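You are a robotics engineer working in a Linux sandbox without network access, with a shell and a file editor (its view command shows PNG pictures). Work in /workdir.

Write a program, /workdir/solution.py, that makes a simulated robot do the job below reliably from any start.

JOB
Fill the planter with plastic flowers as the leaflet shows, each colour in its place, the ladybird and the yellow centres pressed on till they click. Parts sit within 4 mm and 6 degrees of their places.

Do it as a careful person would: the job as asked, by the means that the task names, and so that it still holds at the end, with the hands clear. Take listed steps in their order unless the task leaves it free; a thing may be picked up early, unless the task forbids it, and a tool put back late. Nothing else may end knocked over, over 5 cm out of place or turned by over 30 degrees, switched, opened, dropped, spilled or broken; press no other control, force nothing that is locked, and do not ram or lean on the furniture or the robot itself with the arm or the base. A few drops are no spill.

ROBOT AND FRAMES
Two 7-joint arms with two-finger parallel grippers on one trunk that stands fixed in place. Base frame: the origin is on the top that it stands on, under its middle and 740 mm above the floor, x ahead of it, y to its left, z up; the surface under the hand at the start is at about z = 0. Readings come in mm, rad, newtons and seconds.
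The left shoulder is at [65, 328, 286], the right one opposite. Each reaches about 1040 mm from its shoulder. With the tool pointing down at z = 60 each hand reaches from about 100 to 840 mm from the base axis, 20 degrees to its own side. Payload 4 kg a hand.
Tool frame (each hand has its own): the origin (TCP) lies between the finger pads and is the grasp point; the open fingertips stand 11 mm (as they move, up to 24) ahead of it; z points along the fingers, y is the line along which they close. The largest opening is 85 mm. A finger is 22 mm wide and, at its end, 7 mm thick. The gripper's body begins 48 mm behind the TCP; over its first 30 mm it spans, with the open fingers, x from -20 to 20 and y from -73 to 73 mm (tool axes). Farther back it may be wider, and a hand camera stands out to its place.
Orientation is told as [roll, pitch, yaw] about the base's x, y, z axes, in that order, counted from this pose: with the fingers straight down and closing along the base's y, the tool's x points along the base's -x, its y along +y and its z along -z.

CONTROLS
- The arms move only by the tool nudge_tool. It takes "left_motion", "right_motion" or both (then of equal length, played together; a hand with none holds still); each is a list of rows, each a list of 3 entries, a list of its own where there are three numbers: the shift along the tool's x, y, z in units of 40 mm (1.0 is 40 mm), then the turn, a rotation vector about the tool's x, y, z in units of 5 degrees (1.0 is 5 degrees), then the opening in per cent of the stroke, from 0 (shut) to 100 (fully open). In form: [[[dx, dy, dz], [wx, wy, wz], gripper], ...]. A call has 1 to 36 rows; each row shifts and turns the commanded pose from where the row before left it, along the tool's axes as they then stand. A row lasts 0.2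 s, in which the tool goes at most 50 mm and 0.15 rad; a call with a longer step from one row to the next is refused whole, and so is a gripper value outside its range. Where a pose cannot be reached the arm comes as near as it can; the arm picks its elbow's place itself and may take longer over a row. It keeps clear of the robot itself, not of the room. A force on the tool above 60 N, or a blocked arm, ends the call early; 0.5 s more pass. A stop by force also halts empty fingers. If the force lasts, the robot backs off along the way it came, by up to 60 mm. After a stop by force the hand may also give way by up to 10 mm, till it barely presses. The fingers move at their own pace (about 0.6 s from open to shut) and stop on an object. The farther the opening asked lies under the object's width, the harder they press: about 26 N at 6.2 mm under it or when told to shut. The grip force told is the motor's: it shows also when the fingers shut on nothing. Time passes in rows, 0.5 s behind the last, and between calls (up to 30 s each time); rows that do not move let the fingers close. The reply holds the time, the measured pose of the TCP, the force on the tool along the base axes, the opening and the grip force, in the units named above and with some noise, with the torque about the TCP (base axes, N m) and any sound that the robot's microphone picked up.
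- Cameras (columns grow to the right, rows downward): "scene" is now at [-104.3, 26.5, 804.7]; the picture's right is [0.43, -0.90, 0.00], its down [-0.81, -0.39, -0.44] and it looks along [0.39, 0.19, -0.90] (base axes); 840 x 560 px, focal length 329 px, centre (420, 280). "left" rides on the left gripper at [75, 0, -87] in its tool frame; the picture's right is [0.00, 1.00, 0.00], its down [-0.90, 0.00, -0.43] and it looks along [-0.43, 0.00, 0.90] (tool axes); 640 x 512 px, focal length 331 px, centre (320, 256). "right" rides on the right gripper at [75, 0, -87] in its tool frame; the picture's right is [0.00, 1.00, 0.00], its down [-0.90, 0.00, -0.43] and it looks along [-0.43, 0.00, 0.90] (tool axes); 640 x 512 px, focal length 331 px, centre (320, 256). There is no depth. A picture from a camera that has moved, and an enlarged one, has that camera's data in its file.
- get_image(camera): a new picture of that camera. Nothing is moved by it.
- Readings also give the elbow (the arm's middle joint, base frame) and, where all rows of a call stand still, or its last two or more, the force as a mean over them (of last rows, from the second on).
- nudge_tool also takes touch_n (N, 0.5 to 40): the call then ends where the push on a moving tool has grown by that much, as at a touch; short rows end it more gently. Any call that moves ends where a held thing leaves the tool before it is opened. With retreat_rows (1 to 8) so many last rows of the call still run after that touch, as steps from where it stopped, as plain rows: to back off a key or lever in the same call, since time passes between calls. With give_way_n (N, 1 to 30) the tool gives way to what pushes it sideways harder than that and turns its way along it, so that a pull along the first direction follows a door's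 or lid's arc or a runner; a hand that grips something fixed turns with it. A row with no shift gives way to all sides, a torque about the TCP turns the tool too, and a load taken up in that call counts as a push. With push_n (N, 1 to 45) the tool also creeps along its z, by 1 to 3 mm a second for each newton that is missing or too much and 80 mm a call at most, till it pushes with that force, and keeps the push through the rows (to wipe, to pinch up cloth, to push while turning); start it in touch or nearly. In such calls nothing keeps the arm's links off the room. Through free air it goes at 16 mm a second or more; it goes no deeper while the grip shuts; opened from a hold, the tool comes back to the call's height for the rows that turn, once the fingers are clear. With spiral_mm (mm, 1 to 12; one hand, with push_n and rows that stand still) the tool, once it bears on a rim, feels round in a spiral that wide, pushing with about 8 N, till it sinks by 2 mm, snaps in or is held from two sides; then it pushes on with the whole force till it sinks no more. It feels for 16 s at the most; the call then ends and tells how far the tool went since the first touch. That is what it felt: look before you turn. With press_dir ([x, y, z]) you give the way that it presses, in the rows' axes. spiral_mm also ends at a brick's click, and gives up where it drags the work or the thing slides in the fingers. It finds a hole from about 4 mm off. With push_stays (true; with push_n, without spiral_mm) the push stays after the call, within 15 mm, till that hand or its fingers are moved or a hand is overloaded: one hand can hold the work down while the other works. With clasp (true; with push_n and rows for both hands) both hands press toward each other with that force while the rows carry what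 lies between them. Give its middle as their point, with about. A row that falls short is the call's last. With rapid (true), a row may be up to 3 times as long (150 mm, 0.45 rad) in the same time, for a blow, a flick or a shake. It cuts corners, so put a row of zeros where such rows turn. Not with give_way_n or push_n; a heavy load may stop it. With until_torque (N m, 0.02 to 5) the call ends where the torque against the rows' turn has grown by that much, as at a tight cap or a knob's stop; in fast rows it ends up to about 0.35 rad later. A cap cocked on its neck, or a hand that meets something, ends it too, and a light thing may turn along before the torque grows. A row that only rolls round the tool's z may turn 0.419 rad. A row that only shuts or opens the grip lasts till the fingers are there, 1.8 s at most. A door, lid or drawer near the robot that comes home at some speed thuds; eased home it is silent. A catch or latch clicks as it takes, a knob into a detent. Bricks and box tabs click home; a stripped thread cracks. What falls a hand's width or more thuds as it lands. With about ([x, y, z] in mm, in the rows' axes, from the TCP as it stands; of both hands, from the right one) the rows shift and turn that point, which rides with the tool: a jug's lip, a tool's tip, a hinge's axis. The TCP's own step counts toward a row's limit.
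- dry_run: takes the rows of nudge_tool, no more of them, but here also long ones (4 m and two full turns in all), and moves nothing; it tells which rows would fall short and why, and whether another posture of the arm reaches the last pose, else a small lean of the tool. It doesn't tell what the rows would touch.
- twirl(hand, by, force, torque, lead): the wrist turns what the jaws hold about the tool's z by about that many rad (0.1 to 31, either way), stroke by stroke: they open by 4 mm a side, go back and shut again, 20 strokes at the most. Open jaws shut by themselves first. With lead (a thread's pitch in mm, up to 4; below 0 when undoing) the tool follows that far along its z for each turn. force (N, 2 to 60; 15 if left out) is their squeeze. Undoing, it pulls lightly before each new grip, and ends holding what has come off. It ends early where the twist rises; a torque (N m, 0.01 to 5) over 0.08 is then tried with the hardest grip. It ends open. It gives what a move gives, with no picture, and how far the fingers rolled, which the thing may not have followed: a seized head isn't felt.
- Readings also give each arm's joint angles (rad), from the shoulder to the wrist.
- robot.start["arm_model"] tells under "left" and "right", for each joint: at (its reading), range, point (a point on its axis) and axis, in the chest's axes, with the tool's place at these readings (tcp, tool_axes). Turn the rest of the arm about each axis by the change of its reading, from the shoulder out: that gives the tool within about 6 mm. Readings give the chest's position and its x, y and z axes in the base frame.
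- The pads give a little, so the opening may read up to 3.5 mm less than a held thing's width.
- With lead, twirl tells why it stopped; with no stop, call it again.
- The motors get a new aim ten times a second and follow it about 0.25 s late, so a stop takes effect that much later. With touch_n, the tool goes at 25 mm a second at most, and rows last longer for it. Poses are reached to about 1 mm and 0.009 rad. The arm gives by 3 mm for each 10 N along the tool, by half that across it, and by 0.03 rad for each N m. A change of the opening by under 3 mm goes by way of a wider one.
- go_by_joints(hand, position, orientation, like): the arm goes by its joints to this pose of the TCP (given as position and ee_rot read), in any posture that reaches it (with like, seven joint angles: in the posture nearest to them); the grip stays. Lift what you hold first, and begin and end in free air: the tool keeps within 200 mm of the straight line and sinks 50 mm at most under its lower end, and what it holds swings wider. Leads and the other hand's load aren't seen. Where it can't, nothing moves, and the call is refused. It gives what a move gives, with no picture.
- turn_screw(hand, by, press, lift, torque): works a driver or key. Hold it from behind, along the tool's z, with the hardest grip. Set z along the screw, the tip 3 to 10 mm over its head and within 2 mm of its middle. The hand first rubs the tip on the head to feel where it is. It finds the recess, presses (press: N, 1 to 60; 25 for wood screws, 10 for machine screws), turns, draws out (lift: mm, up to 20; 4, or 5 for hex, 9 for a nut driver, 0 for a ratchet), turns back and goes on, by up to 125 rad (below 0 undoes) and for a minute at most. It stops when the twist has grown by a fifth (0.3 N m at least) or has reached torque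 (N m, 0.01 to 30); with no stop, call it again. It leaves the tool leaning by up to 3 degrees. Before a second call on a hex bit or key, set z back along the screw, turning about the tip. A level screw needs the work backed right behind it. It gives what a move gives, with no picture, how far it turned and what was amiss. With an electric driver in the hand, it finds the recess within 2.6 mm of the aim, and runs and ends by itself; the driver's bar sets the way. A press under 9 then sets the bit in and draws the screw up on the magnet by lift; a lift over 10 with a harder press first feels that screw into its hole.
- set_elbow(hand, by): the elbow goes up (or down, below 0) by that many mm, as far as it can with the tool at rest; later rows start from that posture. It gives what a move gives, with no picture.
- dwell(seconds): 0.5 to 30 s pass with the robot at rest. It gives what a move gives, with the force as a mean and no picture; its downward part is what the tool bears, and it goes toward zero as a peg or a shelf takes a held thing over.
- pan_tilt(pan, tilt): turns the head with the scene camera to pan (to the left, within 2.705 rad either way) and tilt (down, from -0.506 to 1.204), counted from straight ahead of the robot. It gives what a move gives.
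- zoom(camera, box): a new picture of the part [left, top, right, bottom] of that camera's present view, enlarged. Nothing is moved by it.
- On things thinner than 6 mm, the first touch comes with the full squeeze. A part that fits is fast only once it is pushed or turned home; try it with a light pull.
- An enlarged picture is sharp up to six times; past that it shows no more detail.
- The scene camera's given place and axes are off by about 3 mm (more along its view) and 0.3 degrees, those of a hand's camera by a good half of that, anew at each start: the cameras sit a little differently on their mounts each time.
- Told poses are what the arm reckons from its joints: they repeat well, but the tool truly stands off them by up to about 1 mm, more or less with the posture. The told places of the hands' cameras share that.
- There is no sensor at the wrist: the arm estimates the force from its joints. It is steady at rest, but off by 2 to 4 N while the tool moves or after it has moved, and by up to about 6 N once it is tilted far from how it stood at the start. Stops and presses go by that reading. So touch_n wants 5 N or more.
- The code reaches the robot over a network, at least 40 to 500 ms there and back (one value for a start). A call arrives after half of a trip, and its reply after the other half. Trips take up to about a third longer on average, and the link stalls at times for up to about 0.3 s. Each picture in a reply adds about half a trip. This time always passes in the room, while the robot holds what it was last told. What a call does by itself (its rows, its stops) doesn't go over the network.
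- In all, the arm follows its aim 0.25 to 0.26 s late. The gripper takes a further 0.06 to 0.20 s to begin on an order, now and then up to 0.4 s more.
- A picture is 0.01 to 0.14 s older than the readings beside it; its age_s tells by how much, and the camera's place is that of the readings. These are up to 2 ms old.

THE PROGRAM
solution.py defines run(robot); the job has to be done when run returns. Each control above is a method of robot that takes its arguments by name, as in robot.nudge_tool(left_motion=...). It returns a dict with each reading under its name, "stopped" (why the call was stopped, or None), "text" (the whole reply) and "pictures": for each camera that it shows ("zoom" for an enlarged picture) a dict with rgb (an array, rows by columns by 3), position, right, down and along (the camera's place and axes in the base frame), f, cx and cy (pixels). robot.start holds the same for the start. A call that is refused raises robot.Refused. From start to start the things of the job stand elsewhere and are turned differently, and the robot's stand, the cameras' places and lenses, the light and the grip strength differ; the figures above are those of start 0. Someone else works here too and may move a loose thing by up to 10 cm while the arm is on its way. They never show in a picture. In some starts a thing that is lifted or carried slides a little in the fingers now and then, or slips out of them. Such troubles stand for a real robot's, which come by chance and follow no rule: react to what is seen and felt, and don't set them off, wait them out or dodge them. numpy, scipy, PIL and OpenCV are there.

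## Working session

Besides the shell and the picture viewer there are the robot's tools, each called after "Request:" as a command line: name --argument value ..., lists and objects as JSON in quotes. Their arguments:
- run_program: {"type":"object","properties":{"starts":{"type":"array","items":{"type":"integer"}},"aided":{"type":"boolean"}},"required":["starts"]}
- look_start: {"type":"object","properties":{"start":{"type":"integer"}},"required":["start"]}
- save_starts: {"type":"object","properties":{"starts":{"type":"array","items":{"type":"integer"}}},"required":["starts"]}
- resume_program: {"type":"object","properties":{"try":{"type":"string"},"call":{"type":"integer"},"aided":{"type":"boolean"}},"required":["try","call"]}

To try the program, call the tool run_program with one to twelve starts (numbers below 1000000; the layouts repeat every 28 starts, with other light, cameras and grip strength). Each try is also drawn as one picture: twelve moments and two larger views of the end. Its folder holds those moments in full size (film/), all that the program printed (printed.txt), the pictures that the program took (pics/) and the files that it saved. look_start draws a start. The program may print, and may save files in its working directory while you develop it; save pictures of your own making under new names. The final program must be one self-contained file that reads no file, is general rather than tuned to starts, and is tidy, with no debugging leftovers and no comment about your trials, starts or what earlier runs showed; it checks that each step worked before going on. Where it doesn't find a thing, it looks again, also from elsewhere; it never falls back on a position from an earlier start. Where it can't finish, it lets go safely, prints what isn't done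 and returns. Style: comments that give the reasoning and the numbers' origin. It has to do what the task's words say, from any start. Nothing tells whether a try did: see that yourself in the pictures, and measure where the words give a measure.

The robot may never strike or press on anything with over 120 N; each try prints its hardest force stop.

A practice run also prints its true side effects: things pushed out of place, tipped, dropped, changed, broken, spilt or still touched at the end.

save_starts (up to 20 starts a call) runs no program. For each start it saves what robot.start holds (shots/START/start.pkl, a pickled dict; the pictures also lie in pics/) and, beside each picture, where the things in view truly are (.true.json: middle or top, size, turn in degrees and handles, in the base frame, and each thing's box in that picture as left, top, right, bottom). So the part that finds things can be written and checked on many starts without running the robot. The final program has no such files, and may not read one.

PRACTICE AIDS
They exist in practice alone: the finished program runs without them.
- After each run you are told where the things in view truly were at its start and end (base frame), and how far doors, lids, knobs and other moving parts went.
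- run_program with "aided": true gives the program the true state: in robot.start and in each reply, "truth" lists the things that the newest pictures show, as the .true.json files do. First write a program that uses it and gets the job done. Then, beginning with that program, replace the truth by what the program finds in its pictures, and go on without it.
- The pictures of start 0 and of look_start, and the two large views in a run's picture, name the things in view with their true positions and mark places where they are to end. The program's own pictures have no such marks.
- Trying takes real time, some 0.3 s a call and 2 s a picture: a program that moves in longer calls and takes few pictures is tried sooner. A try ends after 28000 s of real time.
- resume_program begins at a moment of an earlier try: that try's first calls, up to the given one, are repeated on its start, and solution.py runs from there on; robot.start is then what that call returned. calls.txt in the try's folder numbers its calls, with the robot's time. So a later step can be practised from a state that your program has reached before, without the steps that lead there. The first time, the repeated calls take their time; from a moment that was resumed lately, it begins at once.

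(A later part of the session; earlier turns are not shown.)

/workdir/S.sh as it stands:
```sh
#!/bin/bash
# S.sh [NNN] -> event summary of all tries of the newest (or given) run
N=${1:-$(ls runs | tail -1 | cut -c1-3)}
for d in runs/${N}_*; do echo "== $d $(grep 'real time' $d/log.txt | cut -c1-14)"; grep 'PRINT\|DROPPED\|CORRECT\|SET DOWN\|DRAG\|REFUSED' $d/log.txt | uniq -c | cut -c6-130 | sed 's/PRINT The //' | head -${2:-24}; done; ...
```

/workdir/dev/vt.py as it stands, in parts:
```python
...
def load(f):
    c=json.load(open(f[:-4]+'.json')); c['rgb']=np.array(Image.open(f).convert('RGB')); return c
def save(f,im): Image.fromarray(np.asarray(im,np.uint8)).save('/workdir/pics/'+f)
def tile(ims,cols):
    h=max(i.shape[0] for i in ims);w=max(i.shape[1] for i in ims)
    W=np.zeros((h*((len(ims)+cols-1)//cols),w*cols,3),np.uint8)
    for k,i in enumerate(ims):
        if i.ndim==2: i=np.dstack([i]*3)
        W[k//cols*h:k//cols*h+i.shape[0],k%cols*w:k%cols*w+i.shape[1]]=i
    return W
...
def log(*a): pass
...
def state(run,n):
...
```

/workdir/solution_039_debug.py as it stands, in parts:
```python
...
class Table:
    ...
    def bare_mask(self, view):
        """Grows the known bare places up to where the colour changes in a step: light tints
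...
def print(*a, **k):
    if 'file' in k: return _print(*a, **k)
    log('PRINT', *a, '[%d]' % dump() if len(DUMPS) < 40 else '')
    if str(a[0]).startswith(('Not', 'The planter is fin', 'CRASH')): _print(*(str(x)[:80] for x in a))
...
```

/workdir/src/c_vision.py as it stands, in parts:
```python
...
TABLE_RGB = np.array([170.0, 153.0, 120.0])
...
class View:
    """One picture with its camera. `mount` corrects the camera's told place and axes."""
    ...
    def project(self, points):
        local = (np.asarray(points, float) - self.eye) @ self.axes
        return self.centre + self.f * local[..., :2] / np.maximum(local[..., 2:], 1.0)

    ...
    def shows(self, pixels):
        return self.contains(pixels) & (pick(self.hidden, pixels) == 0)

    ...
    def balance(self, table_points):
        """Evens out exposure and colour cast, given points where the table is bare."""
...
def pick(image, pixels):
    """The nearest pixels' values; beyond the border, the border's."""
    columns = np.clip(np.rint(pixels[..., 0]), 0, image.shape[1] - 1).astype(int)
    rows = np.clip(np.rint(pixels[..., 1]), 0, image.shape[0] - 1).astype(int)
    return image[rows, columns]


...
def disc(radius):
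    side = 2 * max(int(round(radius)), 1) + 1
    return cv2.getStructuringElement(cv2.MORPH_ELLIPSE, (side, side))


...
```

Request:
run_program --starts '[1008,1009,1010,1011,1012,1014,1016,1017,1018,1019,1020,1021]' --aided true

```text
start 1008: the program ran to its end; ended at 1500 s after 876 calls; force stops 0; side effects: none; picture: runs/040_start1008/film.png
truly, at the start (base frame, mm): marbled planter middle [239.0, 92.0, 24.0], turned -23.0 degrees; tall stem middle [463.0, -140.0, 78.0], turned -92.0 degrees; flower head middle [627.0, 429.0, 6.0], turned -151.0 degrees; leaf collar middle [364.0, 353.0, 7.0], turned -108.0 degrees; short stem middle [460.0, -232.0, 58.0], turned -92.0 degrees; flower head middle [529.0, 434.0, 6.0], turned -12.0 degrees; tall stem middle [462.0, -186.0, 78.0], turned -92.0 degrees; leaf collar middle [296.0, 226.0, 7.0], turned -14.0 degrees; short stem middle [465.0, -94.0, 58.0], turned -92.0 degrees; flower head middle [233.0, 316.0, 6.0], turned -125.0 degrees; tall stem middle [459.0, -278.0, 78.0], turned -92.0 degrees; flower head middle [535.0, 583.0, 6.0], turned -75.0 degrees; leaf collar middle [313.0, 553.0, 7.0], turned 134.0 degrees; flower centre middle [213.0, -179.0, 7.0], turned -85.0 degrees; flower centre middle [242.0, -112.0, 7.0], turned 143.0 degrees; flower centre middle [94.0, -72.0, 7.0], turned 117.0 degrees
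truly, at the end (base frame, mm): marbled planter middle [239.0, 92.0, 24.0], turned -23.0 degrees; tall stem middle [132.0, 149.0, 84.0], turned -115.0 degrees; flower head middle [134.0, 148.0, 143.0], turned -23.0 degrees; leaf collar middle [242.0, 101.0, 77.0], turned -24.0 degrees; short stem middle [298.0, 77.0, 64.0], turned -115.0 degrees; flower head middle [185.0, 127.0, 103.0], turned 121.0 degrees; tall stem middle [243.0, 101.0, 84.0], turned -25.0 degrees; flower head middle [245.0, 100.0, 143.0], turned -23.0 degrees; leaf collar middle [133.0, 149.0, 77.0], turned -23.0 degrees; short stem middle [187.0, 125.0, 64.0], turned -115.0 degrees; flower head middle [297.0, 75.0, 103.0], turned -96.0 degrees; tall stem middle [353.0, 54.0, 84.0], turned -26.0 degrees; flower head middle [354.0, 56.0, 143.0], turned 49.0 degrees; leaf collar middle [353.0, 54.0, 77.0], turned 156.0 degrees; flower centre middle [243.0, 101.0, 156.0], turned -64.0 degrees; flower centre middle [187.0, 125.0, 116.0], turned -150.0 degrees
The planter is finished.

start 1009: the program ran to its end; ended at 1300 s after 870 calls; force stops 0; side effects: none; picture: runs/040_start1009/film.png
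truly, at the start (base frame, mm): marbled planter middle [379.0, 153.0, 24.0], turned -69.0 degrees; tall stem middle [484.0, -98.0, 78.0], turned -87.0 degrees; flower head middle [338.0, 368.0, 6.0], turned -45.0 degrees; leaf collar middle [211.0, 171.0, 7.0], turned -92.0 degrees; short stem middle [489.0, -190.0, 58.0], turned -87.0 degrees; flower head middle [298.0, 497.0, 6.0], turned -113.0 degrees; tall stem middle [487.0, -144.0, 78.0], turned -87.0 degrees; flower head middle [254.0, 579.0, 6.0], turned -68.0 degrees; leaf collar middle [483.0, 383.0, 7.0], turned -143.0 degrees; short stem middle [482.0, -52.0, 58.0], turned -87.0 degrees; tall stem middle [491.0, -236.0, 78.0], turned -87.0 degrees; flower head middle [510.0, 479.0, 6.0], turned 158.0 degrees; leaf collar middle [188.0, 388.0, 7.0], turned -27.0 degrees; flower centre middle [153.0, 77.0, 7.0], turned -144.0 degrees; flower centre middle [548.0, -173.0, 7.0], turned 108.0 degrees; flower centre middle [256.0, -51.0, 7.0], turned -36.0 degrees
truly, at the end (base frame, mm): marbled planter middle [378.0, 153.0, 24.0], turned -69.0 degrees; tall stem middle [344.0, 269.0, 84.0], turned 25.0 degrees; flower head middle [345.0, 267.0, 143.0], turned -68.0 degrees; leaf collar middle [344.0, 269.0, 77.0], turned -69.0 degrees; short stem middle [410.0, 101.0, 64.0], turned -137.0 degrees; flower head middle [363.0, 214.0, 103.0], turned 146.0 degrees; tall stem middle [387.0, 157.0, 84.0], turned -42.0 degrees; flower head middle [385.0, 158.0, 143.0], turned 147.0 degrees; leaf collar middle [388.0, 157.0, 77.0], turned -69.0 degrees; short stem middle [365.0, 213.0, 64.0], turned -115.0 degrees; flower head middle [411.0, 99.0, 103.0], turned -68.0 degrees; tall stem middle [431.0, 45.0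, 84.0], turned -65.0 degrees; flower head middle [433.0, 44.0, 143.0], turned -68.0 degrees; leaf collar middle [431.0, 45.0, 77.0], turned -68.0 degrees; flower centre middle [365.0, 213.0, 116.0], turned -153.0 degrees; flower centre middle [387.0, 157.0, 156.0], turned 114.0 degrees
The planter is finished.

start 1010: the program ran to its end; ended at 1514 s after 870 calls; force stops 0; side effects: none; picture: runs/040_start1010/film.png
truly, at the start (base frame, mm): marbled planter middle [250.0, 10.0, 24.0], turned -90.0 degrees; tall stem middle [390.0, -290.0, 78.0], turned -83.0 degrees; flower head middle [418.0, 195.0, 6.0], turned -175.0 degrees; leaf collar middle [373.0, -93.0, 7.0], turned 104.0 degrees; short stem middle [402.0, -381.0, 58.0], turned -83.0 degrees; flower head middle [141.0, 21.0, 6.0], turned 166.0 degrees; tall stem middle [396.0, -336.0, 78.0], turned -83.0 degrees; flower head middle [334.0, 202.0, 6.0], turned -103.0 degrees; leaf collar middle [393.0, 122.0, 7.0], turned 22.0 degrees; short stem middle [384.0, -245.0, 58.0], turned -83.0 degrees; flower head middle [175.0, 265.0, 6.0], turned -153.0 degrees; tall stem middle [408.0, -427.0, 78.0], turned -83.0 degrees; flower head middle [404.0, 393.0, 6.0], turned 117.0 degrees; leaf collar middle [227.0, 357.0, 7.0], turned 172.0 degrees; flower centre middle [216.0, -181.0, 7.0], turned 34.0 degrees; flower centre middle [250.0, -255.0, 7.0], turned -118.0 degrees
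truly, at the end (base frame, mm): marbled planter middle [250.0, 11.0, 24.0], turned -90.0 degrees; tall stem middle [260.0, 131.0, 84.0], turned 7.0 degrees; flower head middle [258.0, 132.0, 143.0], turned 126.0 degrees; leaf collar middle [259.0, 130.0, 77.0], turned -90.0 degrees; short stem middle [260.0, -49.0, 64.0], turned -8.0 degrees; flower head middle [258.0, 72.0, 103.0], turned 126.0 degrees; tall stem middle [260.0, 11.0, 84.0], turned -21.0 degrees; flower head middle [258.0, 10.0, 143.0], turned -162.0 degrees; leaf collar middle [260.0, 11.0, 77.0], turned -90.0 degrees; short stem middle [260.0, 71.0, 64.0], turned -22.0 degrees; flower head middle [261.0, -51.0, 103.0], turned -90.0 degrees; tall stem middle [260.0, -110.0, 84.0], turned -22.0 degrees; flower head middle [261.0, -107.0, 143.0], turned 54.0 degrees; leaf collar middle [260.0, -110.0, 77.0], turned 91.0 degrees; flower centre middle [260.0, 71.0, 116.0], turned 19.0 degrees; flower centre middle [260.0, 11.0, 156.0], turned -122.0 degrees
The planter is finished.

start 1011: the program ran to its end; ended at 1182 s after 812 calls; force stops 0; side effects: none; picture: runs/040_start1011/film.png
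truly, at the start (base frame, mm): marbled planter middle [162.0, 118.0, 24.0], turned -97.0 degrees; tall stem middle [500.0, -209.0, 78.0], turned -90.0 degrees; flower head middle [356.0, 323.0, 6.0], turned -115.0 degrees; leaf collar middle [261.0, 445.0, 7.0], turned 162.0 degrees; short stem middle [500.0, -301.0, 58.0], turned -90.0 degrees; flower head middle [610.0, 315.0, 6.0], turned 26.0 degrees; tall stem middle [500.0, -255.0, 78.0], turned -90.0 degrees; flower head middle [484.0, 403.0, 6.0], turned -30.0 degrees; leaf collar middle [280.0, 38.0, 7.0], turned -169.0 degrees; short stem middle [500.0, -163.0, 58.0], turned -90.0 degrees; flower head middle [271.0, 259.0, 6.0], turned 175.0 degrees; tall stem middle [500.0, -347.0, 78.0], turned -90.0 degrees; flower head middle [326.0, 153.0, 6.0], turned -116.0 degrees; leaf collar middle [593.0, 409.0, 7.0], turned -42.0 degrees; flower centre middle [476.0, -72.0, 7.0], turned -20.0 degrees; flower centre middle [340.0, -198.0, 7.0], turned -63.0 degrees
truly, at the end (base frame, mm): marbled planter middle [162.0, 116.0, 24.0], turned -97.0 degrees; tall stem middle [186.0, 234.0, 84.0], turned 8.0 degrees; flower head middle [186.0, 232.0, 143.0], turned -97.0 degrees; leaf collar middle [172.0, 114.0, 77.0], turned 83.0 degrees; short stem middle [165.0, 55.0, 64.0], turned 9.0 degrees; flower head middle [177.0, 174.0, 103.0], turned -168.0 degrees; tall stem middle [172.0, 115.0, 84.0], turned -22.0 degrees; flower head middle [175.0, 114.0, 143.0], turned -25.0 degrees; leaf collar middle [186.0, 234.0, 77.0], turned -96.0 degrees; short stem middle [179.0, 175.0, 64.0], turned -23.0 degrees; flower head middle [165.0, 53.0, 103.0], turned -97.0 degrees; tall stem middle [158.0, -5.0, 84.0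], turned -57.0 degrees; flower head middle [158.0, -7.0, 143.0], turned -96.0 degrees; leaf collar middle [158.0, -4.0, 77.0], turned 84.0 degrees; flower centre middle [158.0, -5.0, 156.0], turned 63.0 degrees; flower centre middle [172.0, 115.0, 156.0], turned -70.0 degrees
The planter is finished.

start 1012: the program ran to its end; ended at 1620 s after 927 calls; force stops 0; side effects: none; picture: runs/040_start1012/film.png
truly, at the start (base frame, mm): marbled planter middle [213.0, -39.0, 24.0], turned -143.0 degrees; tall stem middle [485.0, -336.0, 78.0], turned -90.0 degrees; flower head middle [381.0, 395.0, 6.0], turned 87.0 degrees; leaf collar middle [274.0, 314.0, 7.0], turned -95.0 degrees; short stem middle [485.0, -428.0, 58.0], turned -90.0 degrees; flower head middle [447.0, -68.0, 6.0], turned 74.0 degrees; tall stem middle [485.0, -382.0, 78.0], turned -90.0 degrees; flower head middle [496.0, 361.0, 6.0], turned -95.0 degrees; leaf collar middle [134.0, 248.0, 7.0], turned 55.0 degrees; short stem middle [485.0, -290.0, 58.0], turned -90.0 degrees; flower head middle [219.0, 208.0, 6.0], turned 114.0 degrees; tall stem middle [485.0, -474.0, 78.0], turned -90.0 degrees; flower head middle [436.0, 195.0, 6.0], turned 53.0 degrees; leaf collar middle [501.0, 278.0, 7.0], turned 64.0 degrees; flower centre middle [148.0, -255.0, 7.0], turned 176.0 degrees; flower centre middle [43.0, -248.0, 7.0], turned -70.0 degrees
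truly, at the end (base frame, mm): marbled planter middle [213.0, -39.0, 24.0], turned -143.0 degrees; tall stem middle [314.0, 25.0, 84.0], turned -68.0 degrees; flower head middle [314.0, 27.0, 143.0], turned 73.0 degrees; leaf collar middle [219.0, -48.0, 77.0], turned 38.0 degrees; short stem middle [171.0, -84.0, 64.0], turned -68.0 degrees; flower head middle [269.0, -10.0, 103.0], turned 2.0 degrees; tall stem middle [219.0, -47.0, 84.0], turned -23.0 degrees; flower head middle [218.0, -49.0, 143.0], turned -143.0 degrees; leaf collar middle [314.0, 25.0, 77.0], turned 37.0 degrees; short stem middle [267.0, -11.0, 64.0], turned -68.0 degrees; flower head middle [174.0, -84.0, 103.0], turned 1.0 degrees; tall stem middle [124.0, -120.0, 84.0], turned 7.0 degrees; flower head middle [126.0, -120.0, 143.0], turned 1.0 degrees; leaf collar middle [124.0, -120.0, 77.0], turned -143.0 degrees; flower centre middle [314.0, 25.0, 156.0], turned 123.0 degrees; flower centre middle [124.0, -120.0, 156.0], turned -154.0 degrees
The planter is finished.

start 1014: the program ran to its end; ended at 1234 s after 832 calls; force stops 0; side effects: none; picture: runs/040_start1014/film.png
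truly, at the start (base frame, mm): marbled planter middle [274.0, 17.0, 24.0], turned -8.0 degrees; tall stem middle [537.0, -241.0, 78.0], turned -94.0 degrees; flower head middle [433.0, 472.0, 6.0], turned 57.0 degrees; leaf collar middle [380.0, 246.0, 7.0], turned 51.0 degrees; short stem middle [532.0, -333.0, 58.0], turned -94.0 degrees; flower head middle [174.0, 422.0, 6.0], turned -139.0 degrees; tall stem middle [534.0, -287.0, 78.0], turned -94.0 degrees; flower head middle [263.0, 359.0, 6.0], turned -84.0 degrees; leaf collar middle [300.0, 178.0, 7.0], turned -112.0 degrees; short stem middle [540.0, -195.0, 58.0], turned -94.0 degrees; flower head middle [218.0, 141.0, 6.0], turned -116.0 degrees; tall stem middle [529.0, -379.0, 78.0], turned -94.0 degrees; flower head middle [483.0, 378.0, 6.0], turned 136.0 degrees; leaf collar middle [588.0, 430.0, 7.0], turned 38.0 degrees; flower centre middle [466.0, -98.0, 7.0], turned 50.0 degrees; flower centre middle [378.0, -211.0, 7.0], turned -54.0 degrees
truly, at the end (base frame, mm): marbled planter middle [275.0, 17.0, 24.0], turned -8.0 degrees; tall stem middle [157.0, 44.0, 84.0], turned -86.0 degrees; flower head middle [160.0, 44.0, 143.0], turned -8.0 degrees; leaf collar middle [276.0, 27.0, 77.0], turned -8.0 degrees; short stem middle [335.0, 19.0, 64.0], turned -71.0 degrees; flower head middle [217.0, 38.0, 103.0], turned 64.0 degrees; tall stem middle [276.0, 27.0, 84.0], turned -26.0 degrees; flower head middle [277.0, 26.0, 143.0], turned -81.0 degrees; leaf collar middle [157.0, 44.0, 77.0], turned -8.0 degrees; short stem middle [216.0, 36.0, 64.0], turned 78.0 degrees; flower head middle [334.0, 20.0, 103.0], turned 136.0 degrees; tall stem middle [395.0, 11.0, 84.0], turned -41.0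 degrees; flower head middle [396.0, 13.0, 143.0], turned 63.0 degrees; leaf collar middle [395.0, 10.0, 77.0], turned -8.0 degrees; flower centre middle [157.0, 44.0, 156.0], turned 102.0 degrees; flower centre middle [276.0, 27.0, 156.0], turned -17.0 degrees
The planter is finished.

start 1016: the program ran to its end; ended at 1967 s after 1159 calls; force stops 0; side effects: none; picture: runs/040_start1016/film.png
truly, at the start (base frame, mm): marbled planter middle [311.0, 63.0, 24.0], turned -93.0 degrees; tall stem middle [433.0, -202.0, 78.0], turned -102.0 degrees; flower head middle [478.0, 243.0, 6.0], turned 1.0 degrees; leaf collar middle [391.0, -9.0, 7.0], turned -93.0 degrees; short stem middle [413.0, -292.0, 58.0], turned -102.0 degrees; flower head middle [194.0, 337.0, 6.0], turned -35.0 degrees; tall stem middle [423.0, -247.0, 78.0], turned -102.0 degrees; flower head middle [285.0, 324.0, 6.0], turned -39.0 degrees; leaf collar middle [490.0, 158.0, 7.0], turned 49.0 degrees; short stem middle [442.0, -157.0, 58.0], turned -102.0 degrees; flower head middle [643.0, 356.0, 6.0], turned -108.0 degrees; tall stem middle [403.0, -337.0, 78.0], turned -102.0 degrees; flower head middle [144.0, 200.0, 6.0], turned 108.0 degrees; leaf collar middle [307.0, 247.0, 7.0], turned -1.0 degrees; flower centre middle [548.0, -226.0, 7.0], turned -42.0 degrees; flower centre middle [398.0, 101.0, 7.0], turned 15.0 degrees
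truly, at the end (base frame, mm): marbled planter middle [312.0, 62.0, 24.0], turned -93.0 degrees; tall stem middle [328.0, 181.0, 84.0], turned -164.0 degrees; flower head middle [329.0, 183.0, 143.0], turned 51.0 degrees; leaf collar middle [328.0, 181.0, 77.0], turned -93.0 degrees; short stem middle [318.0, 2.0, 64.0], turned -162.0 degrees; flower head middle [327.0, 121.0, 103.0], turned -21.0 degrees; tall stem middle [322.0, 62.0, 84.0], turned -61.0 degrees; flower head middle [322.0, 60.0, 143.0], turned -93.0 degrees; leaf collar middle [316.0, -59.0, 77.0], turned 87.0 degrees; short stem middle [325.0, 122.0, 64.0], turned -30.0 degrees; flower head middle [317.0, 3.0, 103.0], turned 123.0 degrees; tall stem middle [316.0, -58.0, 84.0], turned -45.0 degrees; flower head middle [317.0, -56.0, 143.0], turned 51.0 degrees; leaf collar middle [322.0, 62.0, 77.0], turned 88.0 degrees; flower centre middle [322.0, 62.0, 156.0], turned 15.0 degrees; flower centre middle [325.0, 122.0, 116.0], turned 72.0 degrees
The planter is finished.

start 1017: the program ran to its end; ended at 1260 s after 874 calls; force stops 0; side effects: none; picture: runs/040_start1017/film.png
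truly, at the start (base frame, mm): marbled planter middle [221.0, -91.0, 24.0], turned 176.0 degrees; tall stem middle [500.0, -309.0, 78.0], turned -90.0 degrees; flower head middle [256.0, 258.0, 6.0], turned -154.0 degrees; leaf collar middle [365.0, 124.0, 7.0], turned 86.0 degrees; short stem middle [500.0, -401.0, 58.0], turned -90.0 degrees; flower head middle [244.0, 148.0, 6.0], turned 79.0 degrees; tall stem middle [500.0, -355.0, 78.0], turned -90.0 degrees; flower head middle [541.0, 333.0, 6.0], turned 80.0 degrees; leaf collar middle [205.0, 63.0, 7.0], turned -176.0 degrees; short stem middle [500.0, -263.0, 58.0], turned -90.0 degrees; flower head middle [308.0, 34.0, 6.0], turned 164.0 degrees; tall stem middle [500.0, -447.0, 78.0], turned -90.0 degrees; flower head middle [513.0, -97.0, 6.0], turned -166.0 degrees; leaf collar middle [462.0, 193.0, 7.0], turned -84.0 degrees; flower centre middle [343.0, -370.0, 7.0], turned 126.0 degrees; flower centre middle [141.0, -236.0, 7.0], turned 37.0 degrees
truly, at the end (base frame, mm): marbled planter middle [221.0, -91.0, 24.0], turned 176.0 degrees; tall stem middle [340.0, -109.0, 84.0], turned -94.0 degrees; flower head middle [340.0, -111.0, 143.0], turned -112.0 degrees; leaf collar middle [220.0, -101.0, 77.0], turned -4.0 degrees; short stem middle [161.0, -97.0, 64.0], turned -94.0 degrees; flower head middle [282.0, -103.0, 103.0], turned 32.0 degrees; tall stem middle [221.0, -101.0, 84.0], turned -50.0 degrees; flower head middle [222.0, -102.0, 143.0], turned -39.0 degrees; leaf collar middle [340.0, -109.0, 77.0], turned 176.0 degrees; short stem middle [280.0, -105.0, 64.0], turned -109.0 degrees; flower head middle [159.0, -97.0, 103.0], turned 176.0 degrees; tall stem middle [101.0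, -93.0, 84.0], turned 0.0 degrees; flower head middle [100.0, -91.0, 143.0], turned 104.0 degrees; leaf collar middle [101.0, -93.0, 77.0], turned -4.0 degrees; flower centre middle [161.0, -97.0, 116.0], turned -177.0 degrees; flower centre middle [280.0, -105.0, 116.0], turned -26.0 degrees
The planter is finished.

start 1018: the program ran to its end; ended at 1225 s after 830 calls; force stops 0; side effects: none; picture: runs/040_start1018/film.png
truly, at the start (base frame, mm): marbled planter middle [176.0, 193.0, 24.0], turned -4.0 degrees; tall stem middle [456.0, -45.0, 78.0], turned -91.0 degrees; flower head middle [380.0, 468.0, 6.0], turned 147.0 degrees; leaf collar middle [448.0, 525.0, 7.0], turned 80.0 degrees; short stem middle [455.0, -137.0, 58.0], turned -91.0 degrees; flower head middle [395.0, 118.0, 6.0], turned 42.0 degrees; tall stem middle [455.0, -91.0, 78.0], turned -91.0 degrees; flower head middle [468.0, 449.0, 6.0], turned 166.0 degrees; leaf collar middle [626.0, 418.0, 7.0], turned 44.0 degrees; short stem middle [457.0, 1.0, 58.0], turned -91.0 degrees; tall stem middle [454.0, -183.0, 78.0], turned -91.0 degrees; flower head middle [491.0, 289.0, 6.0], turned -109.0 degrees; leaf collar middle [288.0, 297.0, 7.0], turned -158.0 degrees; flower centre middle [300.0, 56.0, 7.0], turned 102.0 degrees; flower centre middle [177.0, -165.0, 7.0], turned -15.0 degrees; flower centre middle [352.0, 53.0, 7.0], turned 158.0 degrees
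truly, at the end (base frame, mm): marbled planter middle [176.0, 193.0, 24.0], turned -4.0 degrees; tall stem middle [57.0, 211.0, 84.0], turned 69.0 degrees; flower head middle [58.0, 213.0, 143.0], turned 68.0 degrees; leaf collar middle [176.0, 203.0, 77.0], turned 176.0 degrees; short stem middle [237.0, 200.0, 64.0], turned 76.0 degrees; flower head middle [117.0, 209.0, 103.0], turned 67.0 degrees; tall stem middle [177.0, 203.0, 84.0], turned -95.0 degrees; flower head middle [177.0, 205.0, 143.0], turned 68.0 degrees; leaf collar middle [297.0, 196.0, 77.0], turned -4.0 degrees; short stem middle [117.0, 207.0, 64.0], turned 116.0 degrees; flower head middle [235.0, 198.0, 103.0], turned -149.0 degrees; tall stem middle [297.0, 196.0, 84.0], turned -35.0 degrees; flower head middle [298.0, 194.0, 143.0], turned -75.0 degrees; leaf collar middle [57.0, 211.0, 77.0], turned -4.0 degrees; flower centre middle [237.0, 200.0, 116.0], turned 68.0 degrees; flower centre middle [177.0, 203.0, 156.0], turned 45.0 degrees
The planter is finished.

start 1019: the program ran to its end; ended at 1598 s after 886 calls; force stops 0; side effects: none; picture: runs/040_start1019/film.png
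truly, at the start (base frame, mm): marbled planter middle [156.0, 133.0, 24.0], turned 173.0 degrees; tall stem middle [459.0, -200.0, 78.0], turned -55.0 degrees; flower head middle [364.0, 260.0, 6.0], turned -53.0 degrees; leaf collar middle [297.0, 521.0, 7.0], turned -142.0 degrees; short stem middle [511.0, -275.0, 58.0], turned -55.0 degrees; flower head middle [383.0, 507.0, 6.0], turned -36.0 degrees; tall stem middle [485.0, -237.0, 78.0], turned -55.0 degrees; flower head middle [405.0, 357.0, 6.0], turned -90.0 degrees; leaf collar middle [493.0, 455.0, 7.0], turned -8.0 degrees; short stem middle [432.0, -162.0, 58.0], turned -55.0 degrees; flower head middle [227.0, 386.0, 6.0], turned -113.0 degrees; tall stem middle [538.0, -313.0, 78.0], turned -55.0 degrees; flower head middle [388.0, 425.0, 6.0], turned -180.0 degrees; leaf collar middle [417.0, 177.0, 7.0], turned -45.0 degrees; flower centre middle [187.0, -50.0, 7.0], turned 47.0 degrees; flower centre middle [270.0, -222.0, 7.0], turned -127.0 degrees
truly, at the end (base frame, mm): marbled planter middle [156.0, 133.0, 24.0], turned 173.0 degrees; tall stem middle [274.0, 108.0, 84.0], turned 73.0 degrees; flower head middle [276.0, 107.0, 143.0], turned -43.0 degrees; leaf collar middle [155.0, 123.0, 77.0], turned 173.0 degrees; short stem middle [95.0, 130.0, 64.0], turned -91.0 degrees; flower head middle [214.0, 113.0, 103.0], turned -115.0 degrees; tall stem middle [155.0, 123.0, 84.0], turned 0.0 degrees; flower head middle [154.0, 121.0, 143.0], turned -116.0 degrees; leaf collar middle [36.0, 137.0, 77.0], turned 173.0 degrees; short stem middle [214.0, 115.0, 64.0], turned -92.0 degrees; flower head middle [97.0, 129.0, 103.0], turned -43.0 degrees; tall stem middle [35.0, 137.0,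 84.0], turned 58.0 degrees; flower head middle [34.0, 140.0, 143.0], turned 101.0 degrees; leaf collar middle [274.0, 108.0, 77.0], turned 173.0 degrees; flower centre middle [214.0, 115.0, 116.0], turned 70.0 degrees; flower centre middle [35.0, 137.0, 156.0], turned 16.0 degrees
The planter is finished.

start 1020: the program ran to its end; ended at 1159 s after 801 calls; force stops 0; side effects: none; picture: runs/040_start1020/film.png
truly, at the start (base frame, mm): marbled planter middle [300.0, 60.0, 24.0], turned -90.0 degrees; tall stem middle [435.0, -231.0, 78.0], turned -87.0 degrees; flower head middle [613.0, 373.0, 6.0], turned 127.0 degrees; leaf collar middle [447.0, 343.0, 7.0], turned 40.0 degrees; short stem middle [439.0, -323.0, 58.0], turned -87.0 degrees; flower head middle [171.0, 338.0, 6.0], turned 21.0 degrees; tall stem middle [437.0, -277.0, 78.0], turned -87.0 degrees; flower head middle [204.0, 145.0, 6.0], turned -106.0 degrees; leaf collar middle [340.0, 529.0, 7.0], turned 144.0 degrees; short stem middle [433.0, -185.0, 58.0], turned -87.0 degrees; flower head middle [407.0, 223.0, 6.0], turned -175.0 degrees; tall stem middle [441.0, -369.0, 78.0], turned -87.0 degrees; flower head middle [348.0, 337.0, 6.0], turned 21.0 degrees; leaf collar middle [441.0, 63.0, 7.0], turned -79.0 degrees; flower centre middle [324.0, -356.0, 7.0], turned 172.0 degrees; flower centre middle [231.0, -236.0, 7.0], turned 15.0 degrees
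truly, at the end (base frame, mm): marbled planter middle [300.0, 60.0, 24.0], turned -90.0 degrees; tall stem middle [310.0, 180.0, 84.0], turned 4.0 degrees; flower head middle [309.0, 182.0, 143.0], turned 126.0 degrees; leaf collar middle [311.0, 60.0, 77.0], turned 90.0 degrees; short stem middle [310.0, 0.0, 64.0], turned -13.0 degrees; flower head middle [309.0, 122.0, 103.0], turned 125.0 degrees; tall stem middle [310.0, 60.0, 84.0], turned -42.0 degrees; flower head middle [311.0, 62.0, 143.0], turned 54.0 degrees; leaf collar middle [310.0, -60.0, 77.0], turned 90.0 degrees; short stem middle [311.0, 120.0, 64.0], turned -160.0 degrees; flower head middle [309.0, 1.0, 103.0], turned 126.0 degrees; tall stem middle [310.0, -60.0, 84.0], turned -27.0 degrees; flower head middle [312.0, -61.0, 143.0], turned -18.0 degrees; leaf collar middle [311.0, 180.0, 77.0], turned -90.0 degrees; flower centre middle [310.0, -60.0, 156.0], turned -113.0 degrees; flower centre middle [310.0, 180.0, 156.0], turned 46.0 degrees
The planter is finished.

start 1021: the program ran to its end; ended at 5272 s after 2519 calls; force stops 0; side effects: none; picture: runs/040_start1021/film.png
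truly, at the start (base frame, mm): marbled planter middle [235.0, -68.0, 24.0], turned -14.0 degrees; tall stem middle [548.0, -336.0, 78.0], turned -94.0 degrees; flower head middle [416.0, 165.0, 6.0], turned -155.0 degrees; leaf collar middle [571.0, 404.0, 7.0], turned 118.0 degrees; short stem middle [542.0, -427.0, 58.0], turned -94.0 degrees; flower head middle [205.0, 138.0, 6.0], turned -156.0 degrees; tall stem middle [545.0, -382.0, 78.0], turned -94.0 degrees; flower head middle [189.0, 370.0, 6.0], turned -91.0 degrees; leaf collar middle [531.0, 254.0, 7.0], turned -150.0 degrees; short stem middle [551.0, -290.0, 58.0], turned -94.0 degrees; flower head middle [411.0, 338.0, 6.0], turned -122.0 degrees; tall stem middle [539.0, -473.0, 78.0], turned -94.0 degrees; flower head middle [285.0, 122.0, 6.0], turned 74.0 degrees; leaf collar middle [80.0, 164.0, 7.0], turned -29.0 degrees; flower centre middle [339.0, 44.0, 7.0], turned 169.0 degrees; flower centre middle [224.0, -401.0, 7.0], turned 124.0 degrees
truly, at the end (base frame, mm): marbled planter middle [235.0, -69.0, 24.0], turned -14.0 degrees; tall stem middle [121.0, -31.0, 84.0], turned -168.0 degrees; flower head middle [416.0, 165.0, 6.0], turned -155.0 degrees; leaf collar middle [238.0, -60.0, 77.0], turned 166.0 degrees; short stem middle [296.0, -74.0, 64.0], turned 57.0 degrees; flower head middle [205.0, 138.0, 6.0], turned -156.0 degrees; tall stem middle [238.0, -60.0, 84.0], turned 42.0 degrees; flower head middle [189.0, 370.0, 6.0], turned -91.0 degrees; leaf collar middle [121.0, -31.0, 77.0], turned 166.0 degrees; short stem middle [180.0, -45.0, 64.0], turned 72.0 degrees; flower head middle [411.0, 338.0, 6.0], turned -122.0 degrees; tall stem middle [355.0, -88.0, 84.0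], turned -33.0 degrees; flower head middle [285.0, 122.0, 6.0], turned 74.0 degrees; leaf collar middle [80.0, 164.0, 7.0], turned -29.0 degrees; flower centre middle [339.0, 44.0, 7.0], turned 169.0 degrees; flower centre middle [224.0, -401.0, 7.0], turned 124.0 degrees
Not done: teal leaf collar of flower 5, white head of flower 2, yellow centre of flower 2,
```

```bash
cd /workdir && ./S.sh 040 14 | cut -c1-100
```

```text
== runs/040_start1008 real time 1360
 1 teal leaf collar of flower 3: it is no longer where it was seen. [1]
 1 white head of flower 2: the left arm did not arrive (stopped in row 3 (left hand): the held thing
 1 DROPPED [526.24 433.52  30.45] yaw -12.3 tilt 0.2
 1 planter is finished. [3]
== runs/040_start1009 real time 1310
 1 teal leaf collar of flower 1: it is no longer where it was seen. [1]
 1 pink head of flower 5: the left arm did not arrive (stopped in row 7 (left hand): the held thing 
 1 DROPPED [512.09 480.71 212.38] yaw 15.1 tilt 0.2
 1 planter is finished. [3]
== runs/040_start1010 real time 1344
 1 teal leaf collar of flower 1: it would not go in. [1]
 1 SET DOWN [371.98  20.01   0.04] yaw -119.6 tilt 0.0 [ 10. -15.]
 1 planter is finished. [2]
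== runs/040_start1011 real time 1205
 1 planter is finished. [1]
== runs/040_start1012 real time 1500
 1 SWING REFUSED
 1 yellow centre of flower 3: the left arm did not arrive (it fell short). [1]
 1 SWING REFUSED
 1 yellow centre of flower 5: the left arm did not arrive (it fell short). [2]
 1 SWING REFUSED
 1 yellow centre of flower 5: the left arm did not arrive (it fell short). [3]
 1 DRAG left [-140.  -20.] [47.63 27.5   0.  ] False
 1 SWING REFUSED
 1 yellow centre of flower 5: the left arm did not arrive (it fell short). [4]
 1 DRAG left [-142.  -20.] [55.  0.  0.] True
 1 SWING REFUSED
 1 yellow centre of flower 5: the left arm did not arrive (it fell short). [5]
 1 DRAG left [-142.  -20.] [55.  0.  0.] True
 1 SWING REFUSED
== runs/040_start1014 real time 1235
 1 planter is finished. [1]
== runs/040_start1016 real time 1651
 1 DRAG right [-30. -10.] [ 14.24 -53.13   0.  ] False
 1 teal leaf collar of flower 1: the fingers could not get at it. [1]
 1 DRAG right [40. -5.] [-53.13 -14.24   0.  ] False
 1 teal leaf collar of flower 3: the fingers could not get at it. [2]
 1 orange head of flower 4: the left arm did not arrive (stopped in row 3 (left hand): the held thin
 1 DROPPED [644.34 357.69  29.78] yaw -34.6 tilt 0.2
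 1 yellow centre of flower 5: the right arm did not arrive (stopped (right hand): the held thing lef
 1 DROPPED [278.7  -67.5  182.65] yaw 42.1 tilt 0.1
 1 SET DOWN [436.03 106.5    9.  ] yaw -0.2 tilt 90.0 [ 32. -30.]
 1 yellow centre of flower 5: the right arm did not arrive (stopped (right hand): the held thing lef
 1 DROPPED [457.19 -66.26 109.93] yaw -159.5 tilt 113.1
 1 SET DOWN [ 330.5  -172.02    9.  ] yaw -90.1 tilt 90.0 [-20. -30.]
 1 SET DOWN [183.23 -81.64   9.  ] yaw 29.9 tilt 90.0 [ 10. -30.]
 1 SET DOWN [176.75 -70.37   9.  ] yaw 30.0 tilt 90.0 [ 35. -30.]
== runs/040_start1017 real time 1292
 1 green tall stem of flower 5: the right arm did not arrive (stopped (right hand): the held thing l
 1 DROPPED [ 355.79 -144.84  181.14] yaw 35.5 tilt 0.5
 1 SET DOWN [482.28 -32.13   6.  ] yaw 59.9 tilt 90.0 [-93.  45.]
 1 planter is finished. [2]
== runs/040_start1018 real time 1233
 1 SET DOWN [324. 308.   0.] yaw 30.1 tilt 0.0 [-37.  -0.]
 1 planter is finished. [1]
== runs/040_start1019 real time 1437
 1 CORRECT teal leaf collar of flower 3
 1 SET DOWN [387.99 163.99   0.02] yaw -29.9 tilt 0.1 [-3. -0.]
 1 white head of flower 2: it is no longer where it was seen. [1]
 1 SET DOWN [180.   4.   0.] yaw 75.0 tilt 0.0 [10. -0.]
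 1 planter is finished. [2]
== runs/040_start1020 real time 1158
 1 planter is finished. [1]
== runs/040_start1021 real time 3369
 1 teal leaf collar of flower 5: it is nowhere to be seen. [1]
 1 teal leaf collar of flower 5: it is nowhere to be seen. [2]
 1 teal leaf collar of flower 5: it is nowhere to be seen. [3]
 1 teal leaf collar of flower 5: it is nowhere to be seen. [4]
 1 teal leaf collar of flower 5: it is nowhere to be seen. [5]
 1 teal leaf collar of flower 5: it is nowhere to be seen. [6]
 1 teal leaf collar of flower 5: it is nowhere to be seen. [7]
 1 teal leaf collar of flower 5: it is nowhere to be seen. [8]
 1 teal leaf collar of flower 5: it is nowhere to be seen. [9]
 1 teal leaf collar of flower 5: it is nowhere to be seen. [10]
 1 teal leaf collar of flower 5: it is nowhere to be seen. [11]
 1 teal leaf collar of flower 5: it is nowhere to be seen. [12]
 1 teal leaf collar of flower 5: it is nowhere to be seen. [13]
 1 teal leaf collar of flower 5: it is nowhere to be seen. [14]
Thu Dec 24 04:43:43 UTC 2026
```

```bash
cd /workdir && R=runs/040_start1021; grep 'corner\|calibrated' $R/log.txt | cut -c1-150; grep 'scan teal\|scan lost' $R/log.txt | cut -c1-90 | head -14; grep -c lookout $R/log.txt; ls $R/pics | grep scene | head -12 | tr '\n' ' '; python3 - <<'EOF'
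exec(open('/workdir/dev/vt.py').read())
job=state('040_start1021',1); t=job.table; print(t.low,t.high)
fs=sorted(glob.glob('/workdir/runs/040_start1021/pics/*_scene.png'))
ims=[]
for f in [fs[1],fs[8]]:
    v=View(load(f)); v.balance(t.bare); im=v.rgb.astype(np.uint8).copy(); cv2.circle(im,tuple(v.project([80,164,7]).astype(int).tolist()),20,(255,0,0),1); ims+=[im,t.bare_mask(v)*255]
save('a.png',cv2.resize(tile(ims,2),None,fx=.75,fy=.75))
EOF
```

```text
corner [  36. -936.] [800. 476.]
calibrated left [-0.0687, 0.1361, 5.5621, 0.0024, 0.003, 0.0014] 0.06854884027506256
calibrated right [0.1567, 0.39, 1.7872, 0.0033, 0.0051, 0.0018] 0.07470597693987005
calibrated scene [1.9641, 3.6103, -2.5037, -0.0018, 0.0032, 0.0024] 5 0.06127897336083782
corner [  132. -1100.] [792. 472.]
#7 scan teal leaf collar [576.5  404.01  -0.01] yaw -61.1 tilt 0.0 share 0.98
#8 scan teal leaf collar [536.96 254.44  -0.03] yaw 30.0 tilt 0.0 share 0.99
#9 scan teal leaf collar [104.75 157.19  -0.  ] yaw 0.1 tilt 0.0 share 0.15
#55 scan teal leaf collar [569.74 399.48  -0.07] yaw -61.3 tilt 0.0 share 1.00
#56 scan teal leaf collar [530.15 250.33  -0.09] yaw 29.9 tilt 0.0 share 1.00
#152 scan lost leaf collar [196.83 -93.    47.  ] yaw 0.0 tilt 0.0 share 0.00
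#153 scan lost leaf collar [186.21 -44.05  59.19] yaw -49.4 tilt 90.0 share 0.00
#154 scan lost leaf collar [170.03 -46.83  55.24] yaw 130.1 tilt 90.0 share 0.00
#155 scan lost leaf collar [141.98 -81.02  69.2 ] yaw 130.1 tilt 90.0 share 0.00
#156 scan lost leaf collar [156.7  -77.16  64.27] yaw -49.4 tilt 90.0 share 0.00
#157 scan lost leaf collar [241.01 -74.1   40.  ] yaw 142.1 tilt 0.0 share 0.00
#158 scan lost leaf collar [152.9  -71.87  68.8 ] yaw -49.4 tilt 90.0 share 0.00
#159 scan lost leaf collar [141.21 -79.13  69.2 ] yaw 110.1 tilt 90.0 share 0.00
#160 scan lost leaf collar [171.11 -80.32  47.  ] yaw 0.0 tilt 0.0 share 0.00
336
000_scene.json 000_scene.png 004_scene.json 004_scene.png 006_scene.json 006_scene.png 012_scene.json 012_scene.png 015_scene.json 015_scene.png 017_scene.json 017_scene.png [  132. -1100.] [792. 472.]
```

View /workdir/pics/a.png

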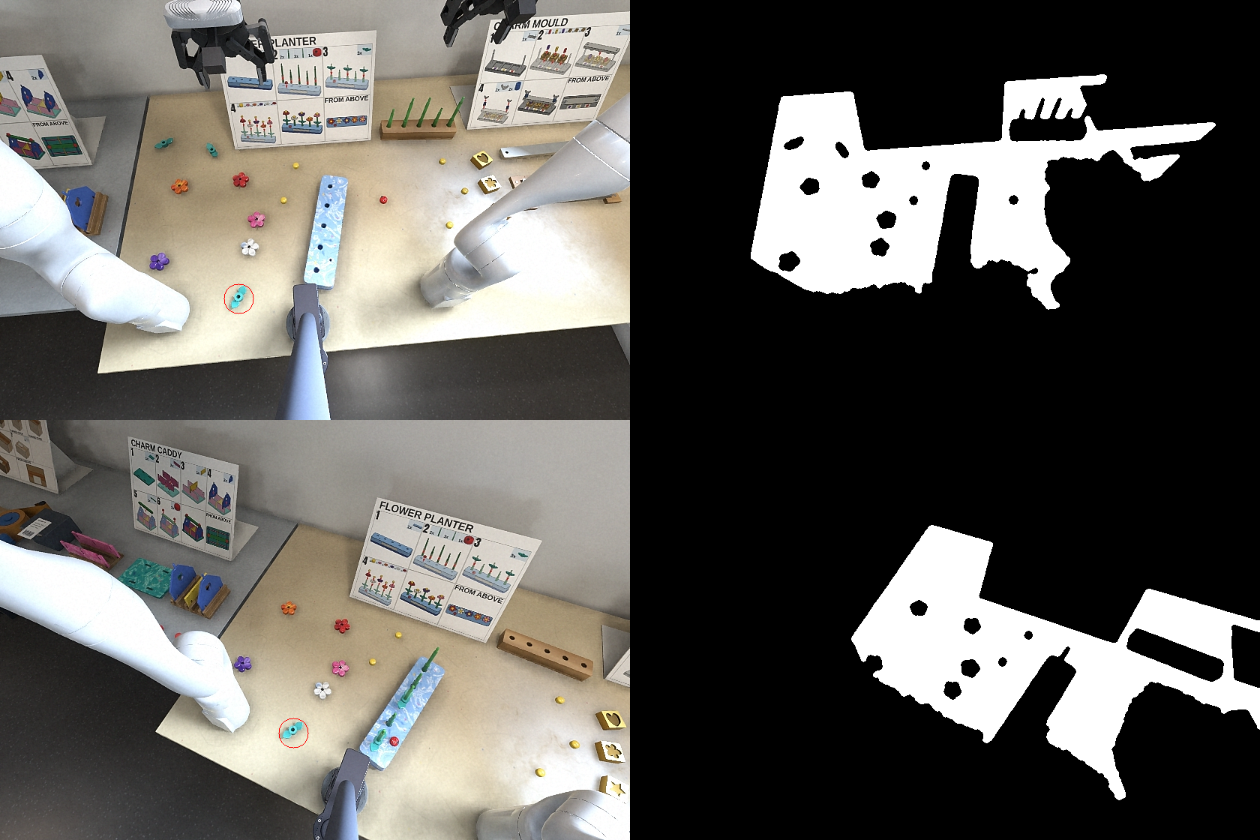

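```bash
cd /workdir && for d in runs/039_* runs/040_*; do echo -n "${d#runs/0??_start}: $(grep corner $d/log.txt | tr -d 'corner[].' | tr -s ' ' | tr '\n' '|')   "; done; echo; cat > dev/t43.py <<'EOF'
exec(open('/workdir/dev/vt.py').read())
import os
def new(self, view):
        tints = cv2.GaussianBlur(view.tints(), (0, 0), 1.2)
        table = np.log(TABLE_RGB[[0, 2]] / TABLE_RGB[1])
        a, b = tints[..., 0] - table[0], tints[..., 1] - table[1]
        step = np.maximum(np.hypot(*np.gradient(a - b)), 0.7 * np.hypot(*np.gradient(a + b)))
        red, _, blue = cv2.GaussianBlur(view.rgb, (0, 0), 1.2).transpose(2, 0, 1)
        bleached = (red > 205) & (red > blue + 12) & (a-b<0) & (np.hypot(*np.gradient(tints[..., 2])) < 0.01)
        even = ((step < 0.016) & (((a - b > -0.13) & (a - b < 0.3) & (np.abs(a + b) < 0.15))|bleached)
                & (tints[..., 2] > -1.0) & (view.hidden == 0))
        even = cv2.morphologyEx(even.astype(np.uint8), cv2.MORPH_OPEN, disc(1))
        count, labels = cv2.connectedComponents(even, connectivity=4)
        seeds = view.project(self.bare)
        votes = np.bincount(pick(labels, seeds[view.shows(seeds)]), minlength=count)
        votes[0] = 0
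        mask = (votes > max(30, 0.08 * votes.max()))[labels].astype(np.uint8)
        return cv2.dilate(cv2.morphologyEx(mask, cv2.MORPH_CLOSE, disc(4)), disc(2))
res=[]
for d in sorted(glob.glob('/workdir/runs/039_*')+glob.glob('/workdir/runs/040_*')):
    t=state(os.path.basename(d),1).table
    fs=sorted(glob.glob(d+'/pics/*_scene.png'))[1:4]+sorted(glob.glob(d+'/pics/*_left.png')+glob.glob(d+'/pics/*_right.png'))[2:60:6]
    best=[]
    for f in fs:
        v=View(load(f)); v.balance(t.bare); o=t.bare_mask(v); n=new(t,v); add=(n>o)
        im=v.rgb.astype(np.uint8).copy(); im[add]=im[add]*[1,.5,.5]; im[o>0]=im[o>0]*[.7,1,.7]
        best.append((add.mean(),f[14:],cv2.resize(im,(420,280))))
    res.append(max(best,key=lambda r:r[0]))
res.sort(key=lambda r:-r[0]); print([(round(float(r[0]),3),r[1][9:]) for r in res[:12]])
save('a.png',tile([r[2] for r in res[:12]],4))
EOF
python3 dev/t43.py
```

```text
33:  -68 -1100 788 484| -68 -1100 788 480|   35:  -64 -1100 796 480| -64 -1100 796 480|   44:  -64 -1100 792 580| -64 -1100 792 576|   45:  -64 -720 792 1080|   46:  -68 -1100 792 484| -64 -1100 788 476|   47:  -68 -1100 788 484| -68 -1100 792 476|   48:  -68 -1100 784 480| -64 -1100 788 476|   49:  -64 -1100 792 572| -64 -1100 792 576|   50:  -116 -1100 736 572| -112 -1100 736 580|   51:  -108 -1072 740 728| -112 -1072 740 728|   52:  -68 -1100 788 624| -64 -1100 788 624|   53:  -64 -1100 788 476| -68 -1100 792 480|   1008:  -116 -1100 736 680| -112 -1100 736 676|   1009:  -68 -1100 780 668| -64 -1100 792 680|   1010:  -116 -1100 736 524| -116 -1100 736 528|   1011:  -64 -1100 788 576| -68 -1100 788 580|   1012:  -108 -1100 752 480| -112 -1100 748 480|   1014:  -64 -1100 788 580| -64 -1100 792 580|   1016:  -64 -1100 784 576| -64 -1100 784 576|   1017:  -68 -1100 772 472|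 -64 -1100 784 476|   1018:  -64 -1100 788 680| -64 -1100 792 680|   1019:  -112 -1100 744 636| -112 -1100 740 628|   1020:  -64 -1100 792 580| -68 -1100 788 576|   1021:  36 -936 800 476| 132 -1100 792 472|   
[(0.138, '1021/pics/052_left.png'), (0.046, '46/pics/647_left.png'), (0.028, '35/pics/433_left.png'), (0.014, '1017/pics/906_right.png'), (0.011, '1018/pics/431_left.png'), (0.01, '45/pics/941_left.png'), (0.009, '1010/pics/044_left.png'), (0.006, '1009/pics/897_left.png'), (0.005, '48/pics/855_left.png'), (0.001, '1012/pics/012_scene.png'), (0.001, '1020/pics/004_scene.png'), (0.001, '1016/pics/1197_left.png')]
```

View /workdir/pics/a.png

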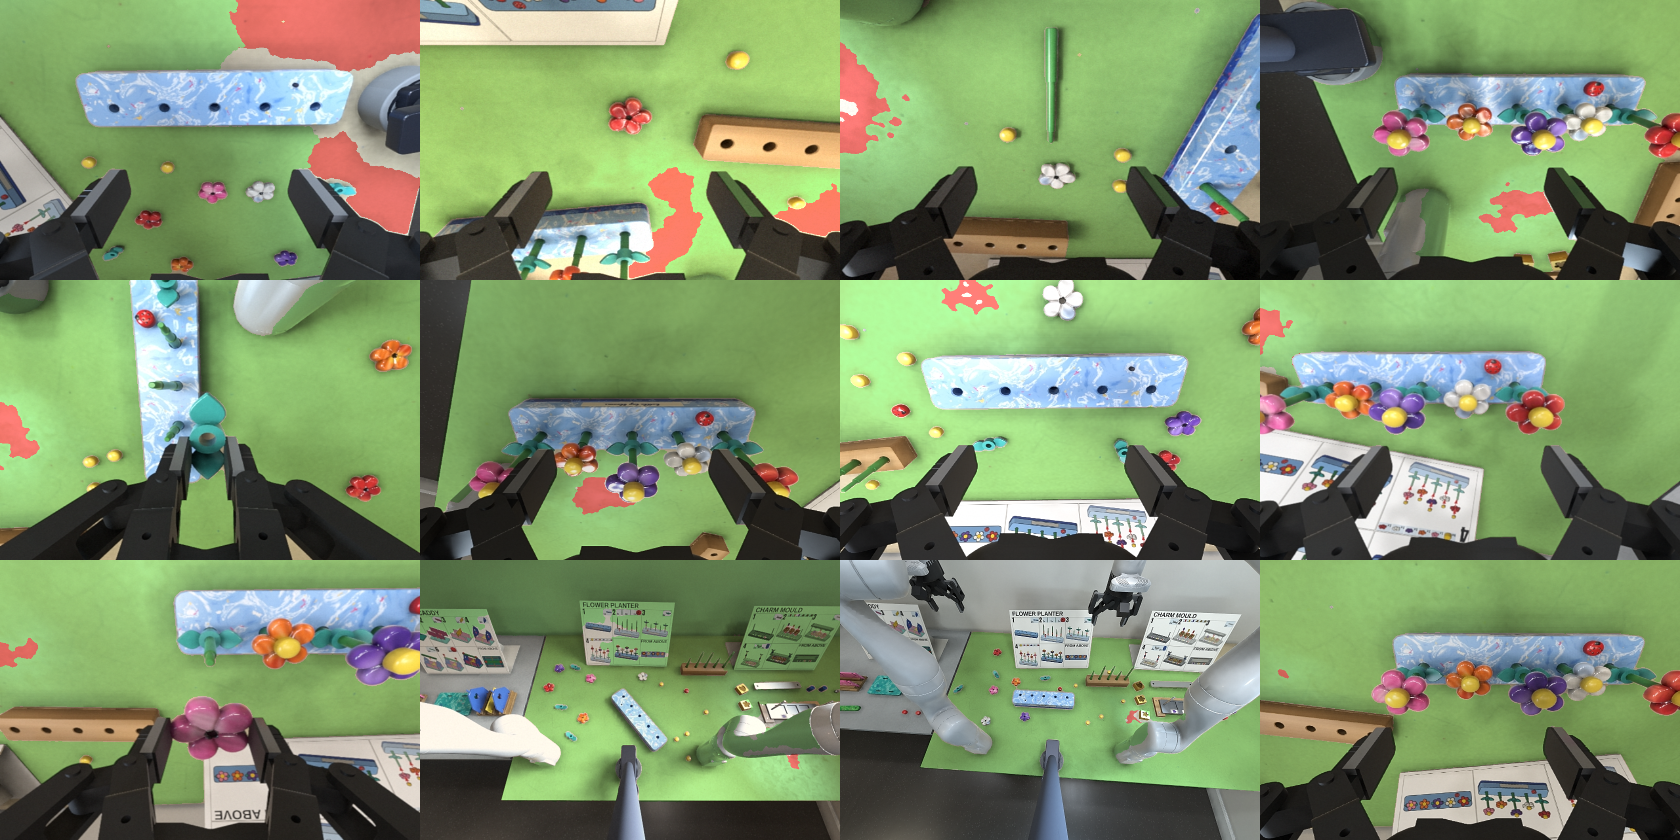

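```bash
cd /workdir && sed -i 's/^        bleached = .*/        bleached = (a-b>-0.4)\&(a-b<0)\&(np.abs(a+b)<0.2)\&(tints[...,2]>-0.15)\&(np.hypot(*np.gradient(tints[..., 2])) < 0.012)\&(step<0.008)/' dev/t43.py && python3 dev/t43.py
```

```text
[(0.17, '1021/pics/052_left.png'), (0.065, '35/pics/050_left.png'), (0.056, '1018/pics/655_left.png'), (0.046, '46/pics/647_left.png'), (0.031, '1012/pics/051_left.png'), (0.014, '53/pics/082_right.png'), (0.014, '1017/pics/906_right.png'), (0.011, '1009/pics/539_right.png'), (0.011, '1019/pics/007_scene.png'), (0.01, '50/pics/006_scene.png'), (0.01, '45/pics/941_left.png'), (0.01, '1010/pics/044_left.png')]
```

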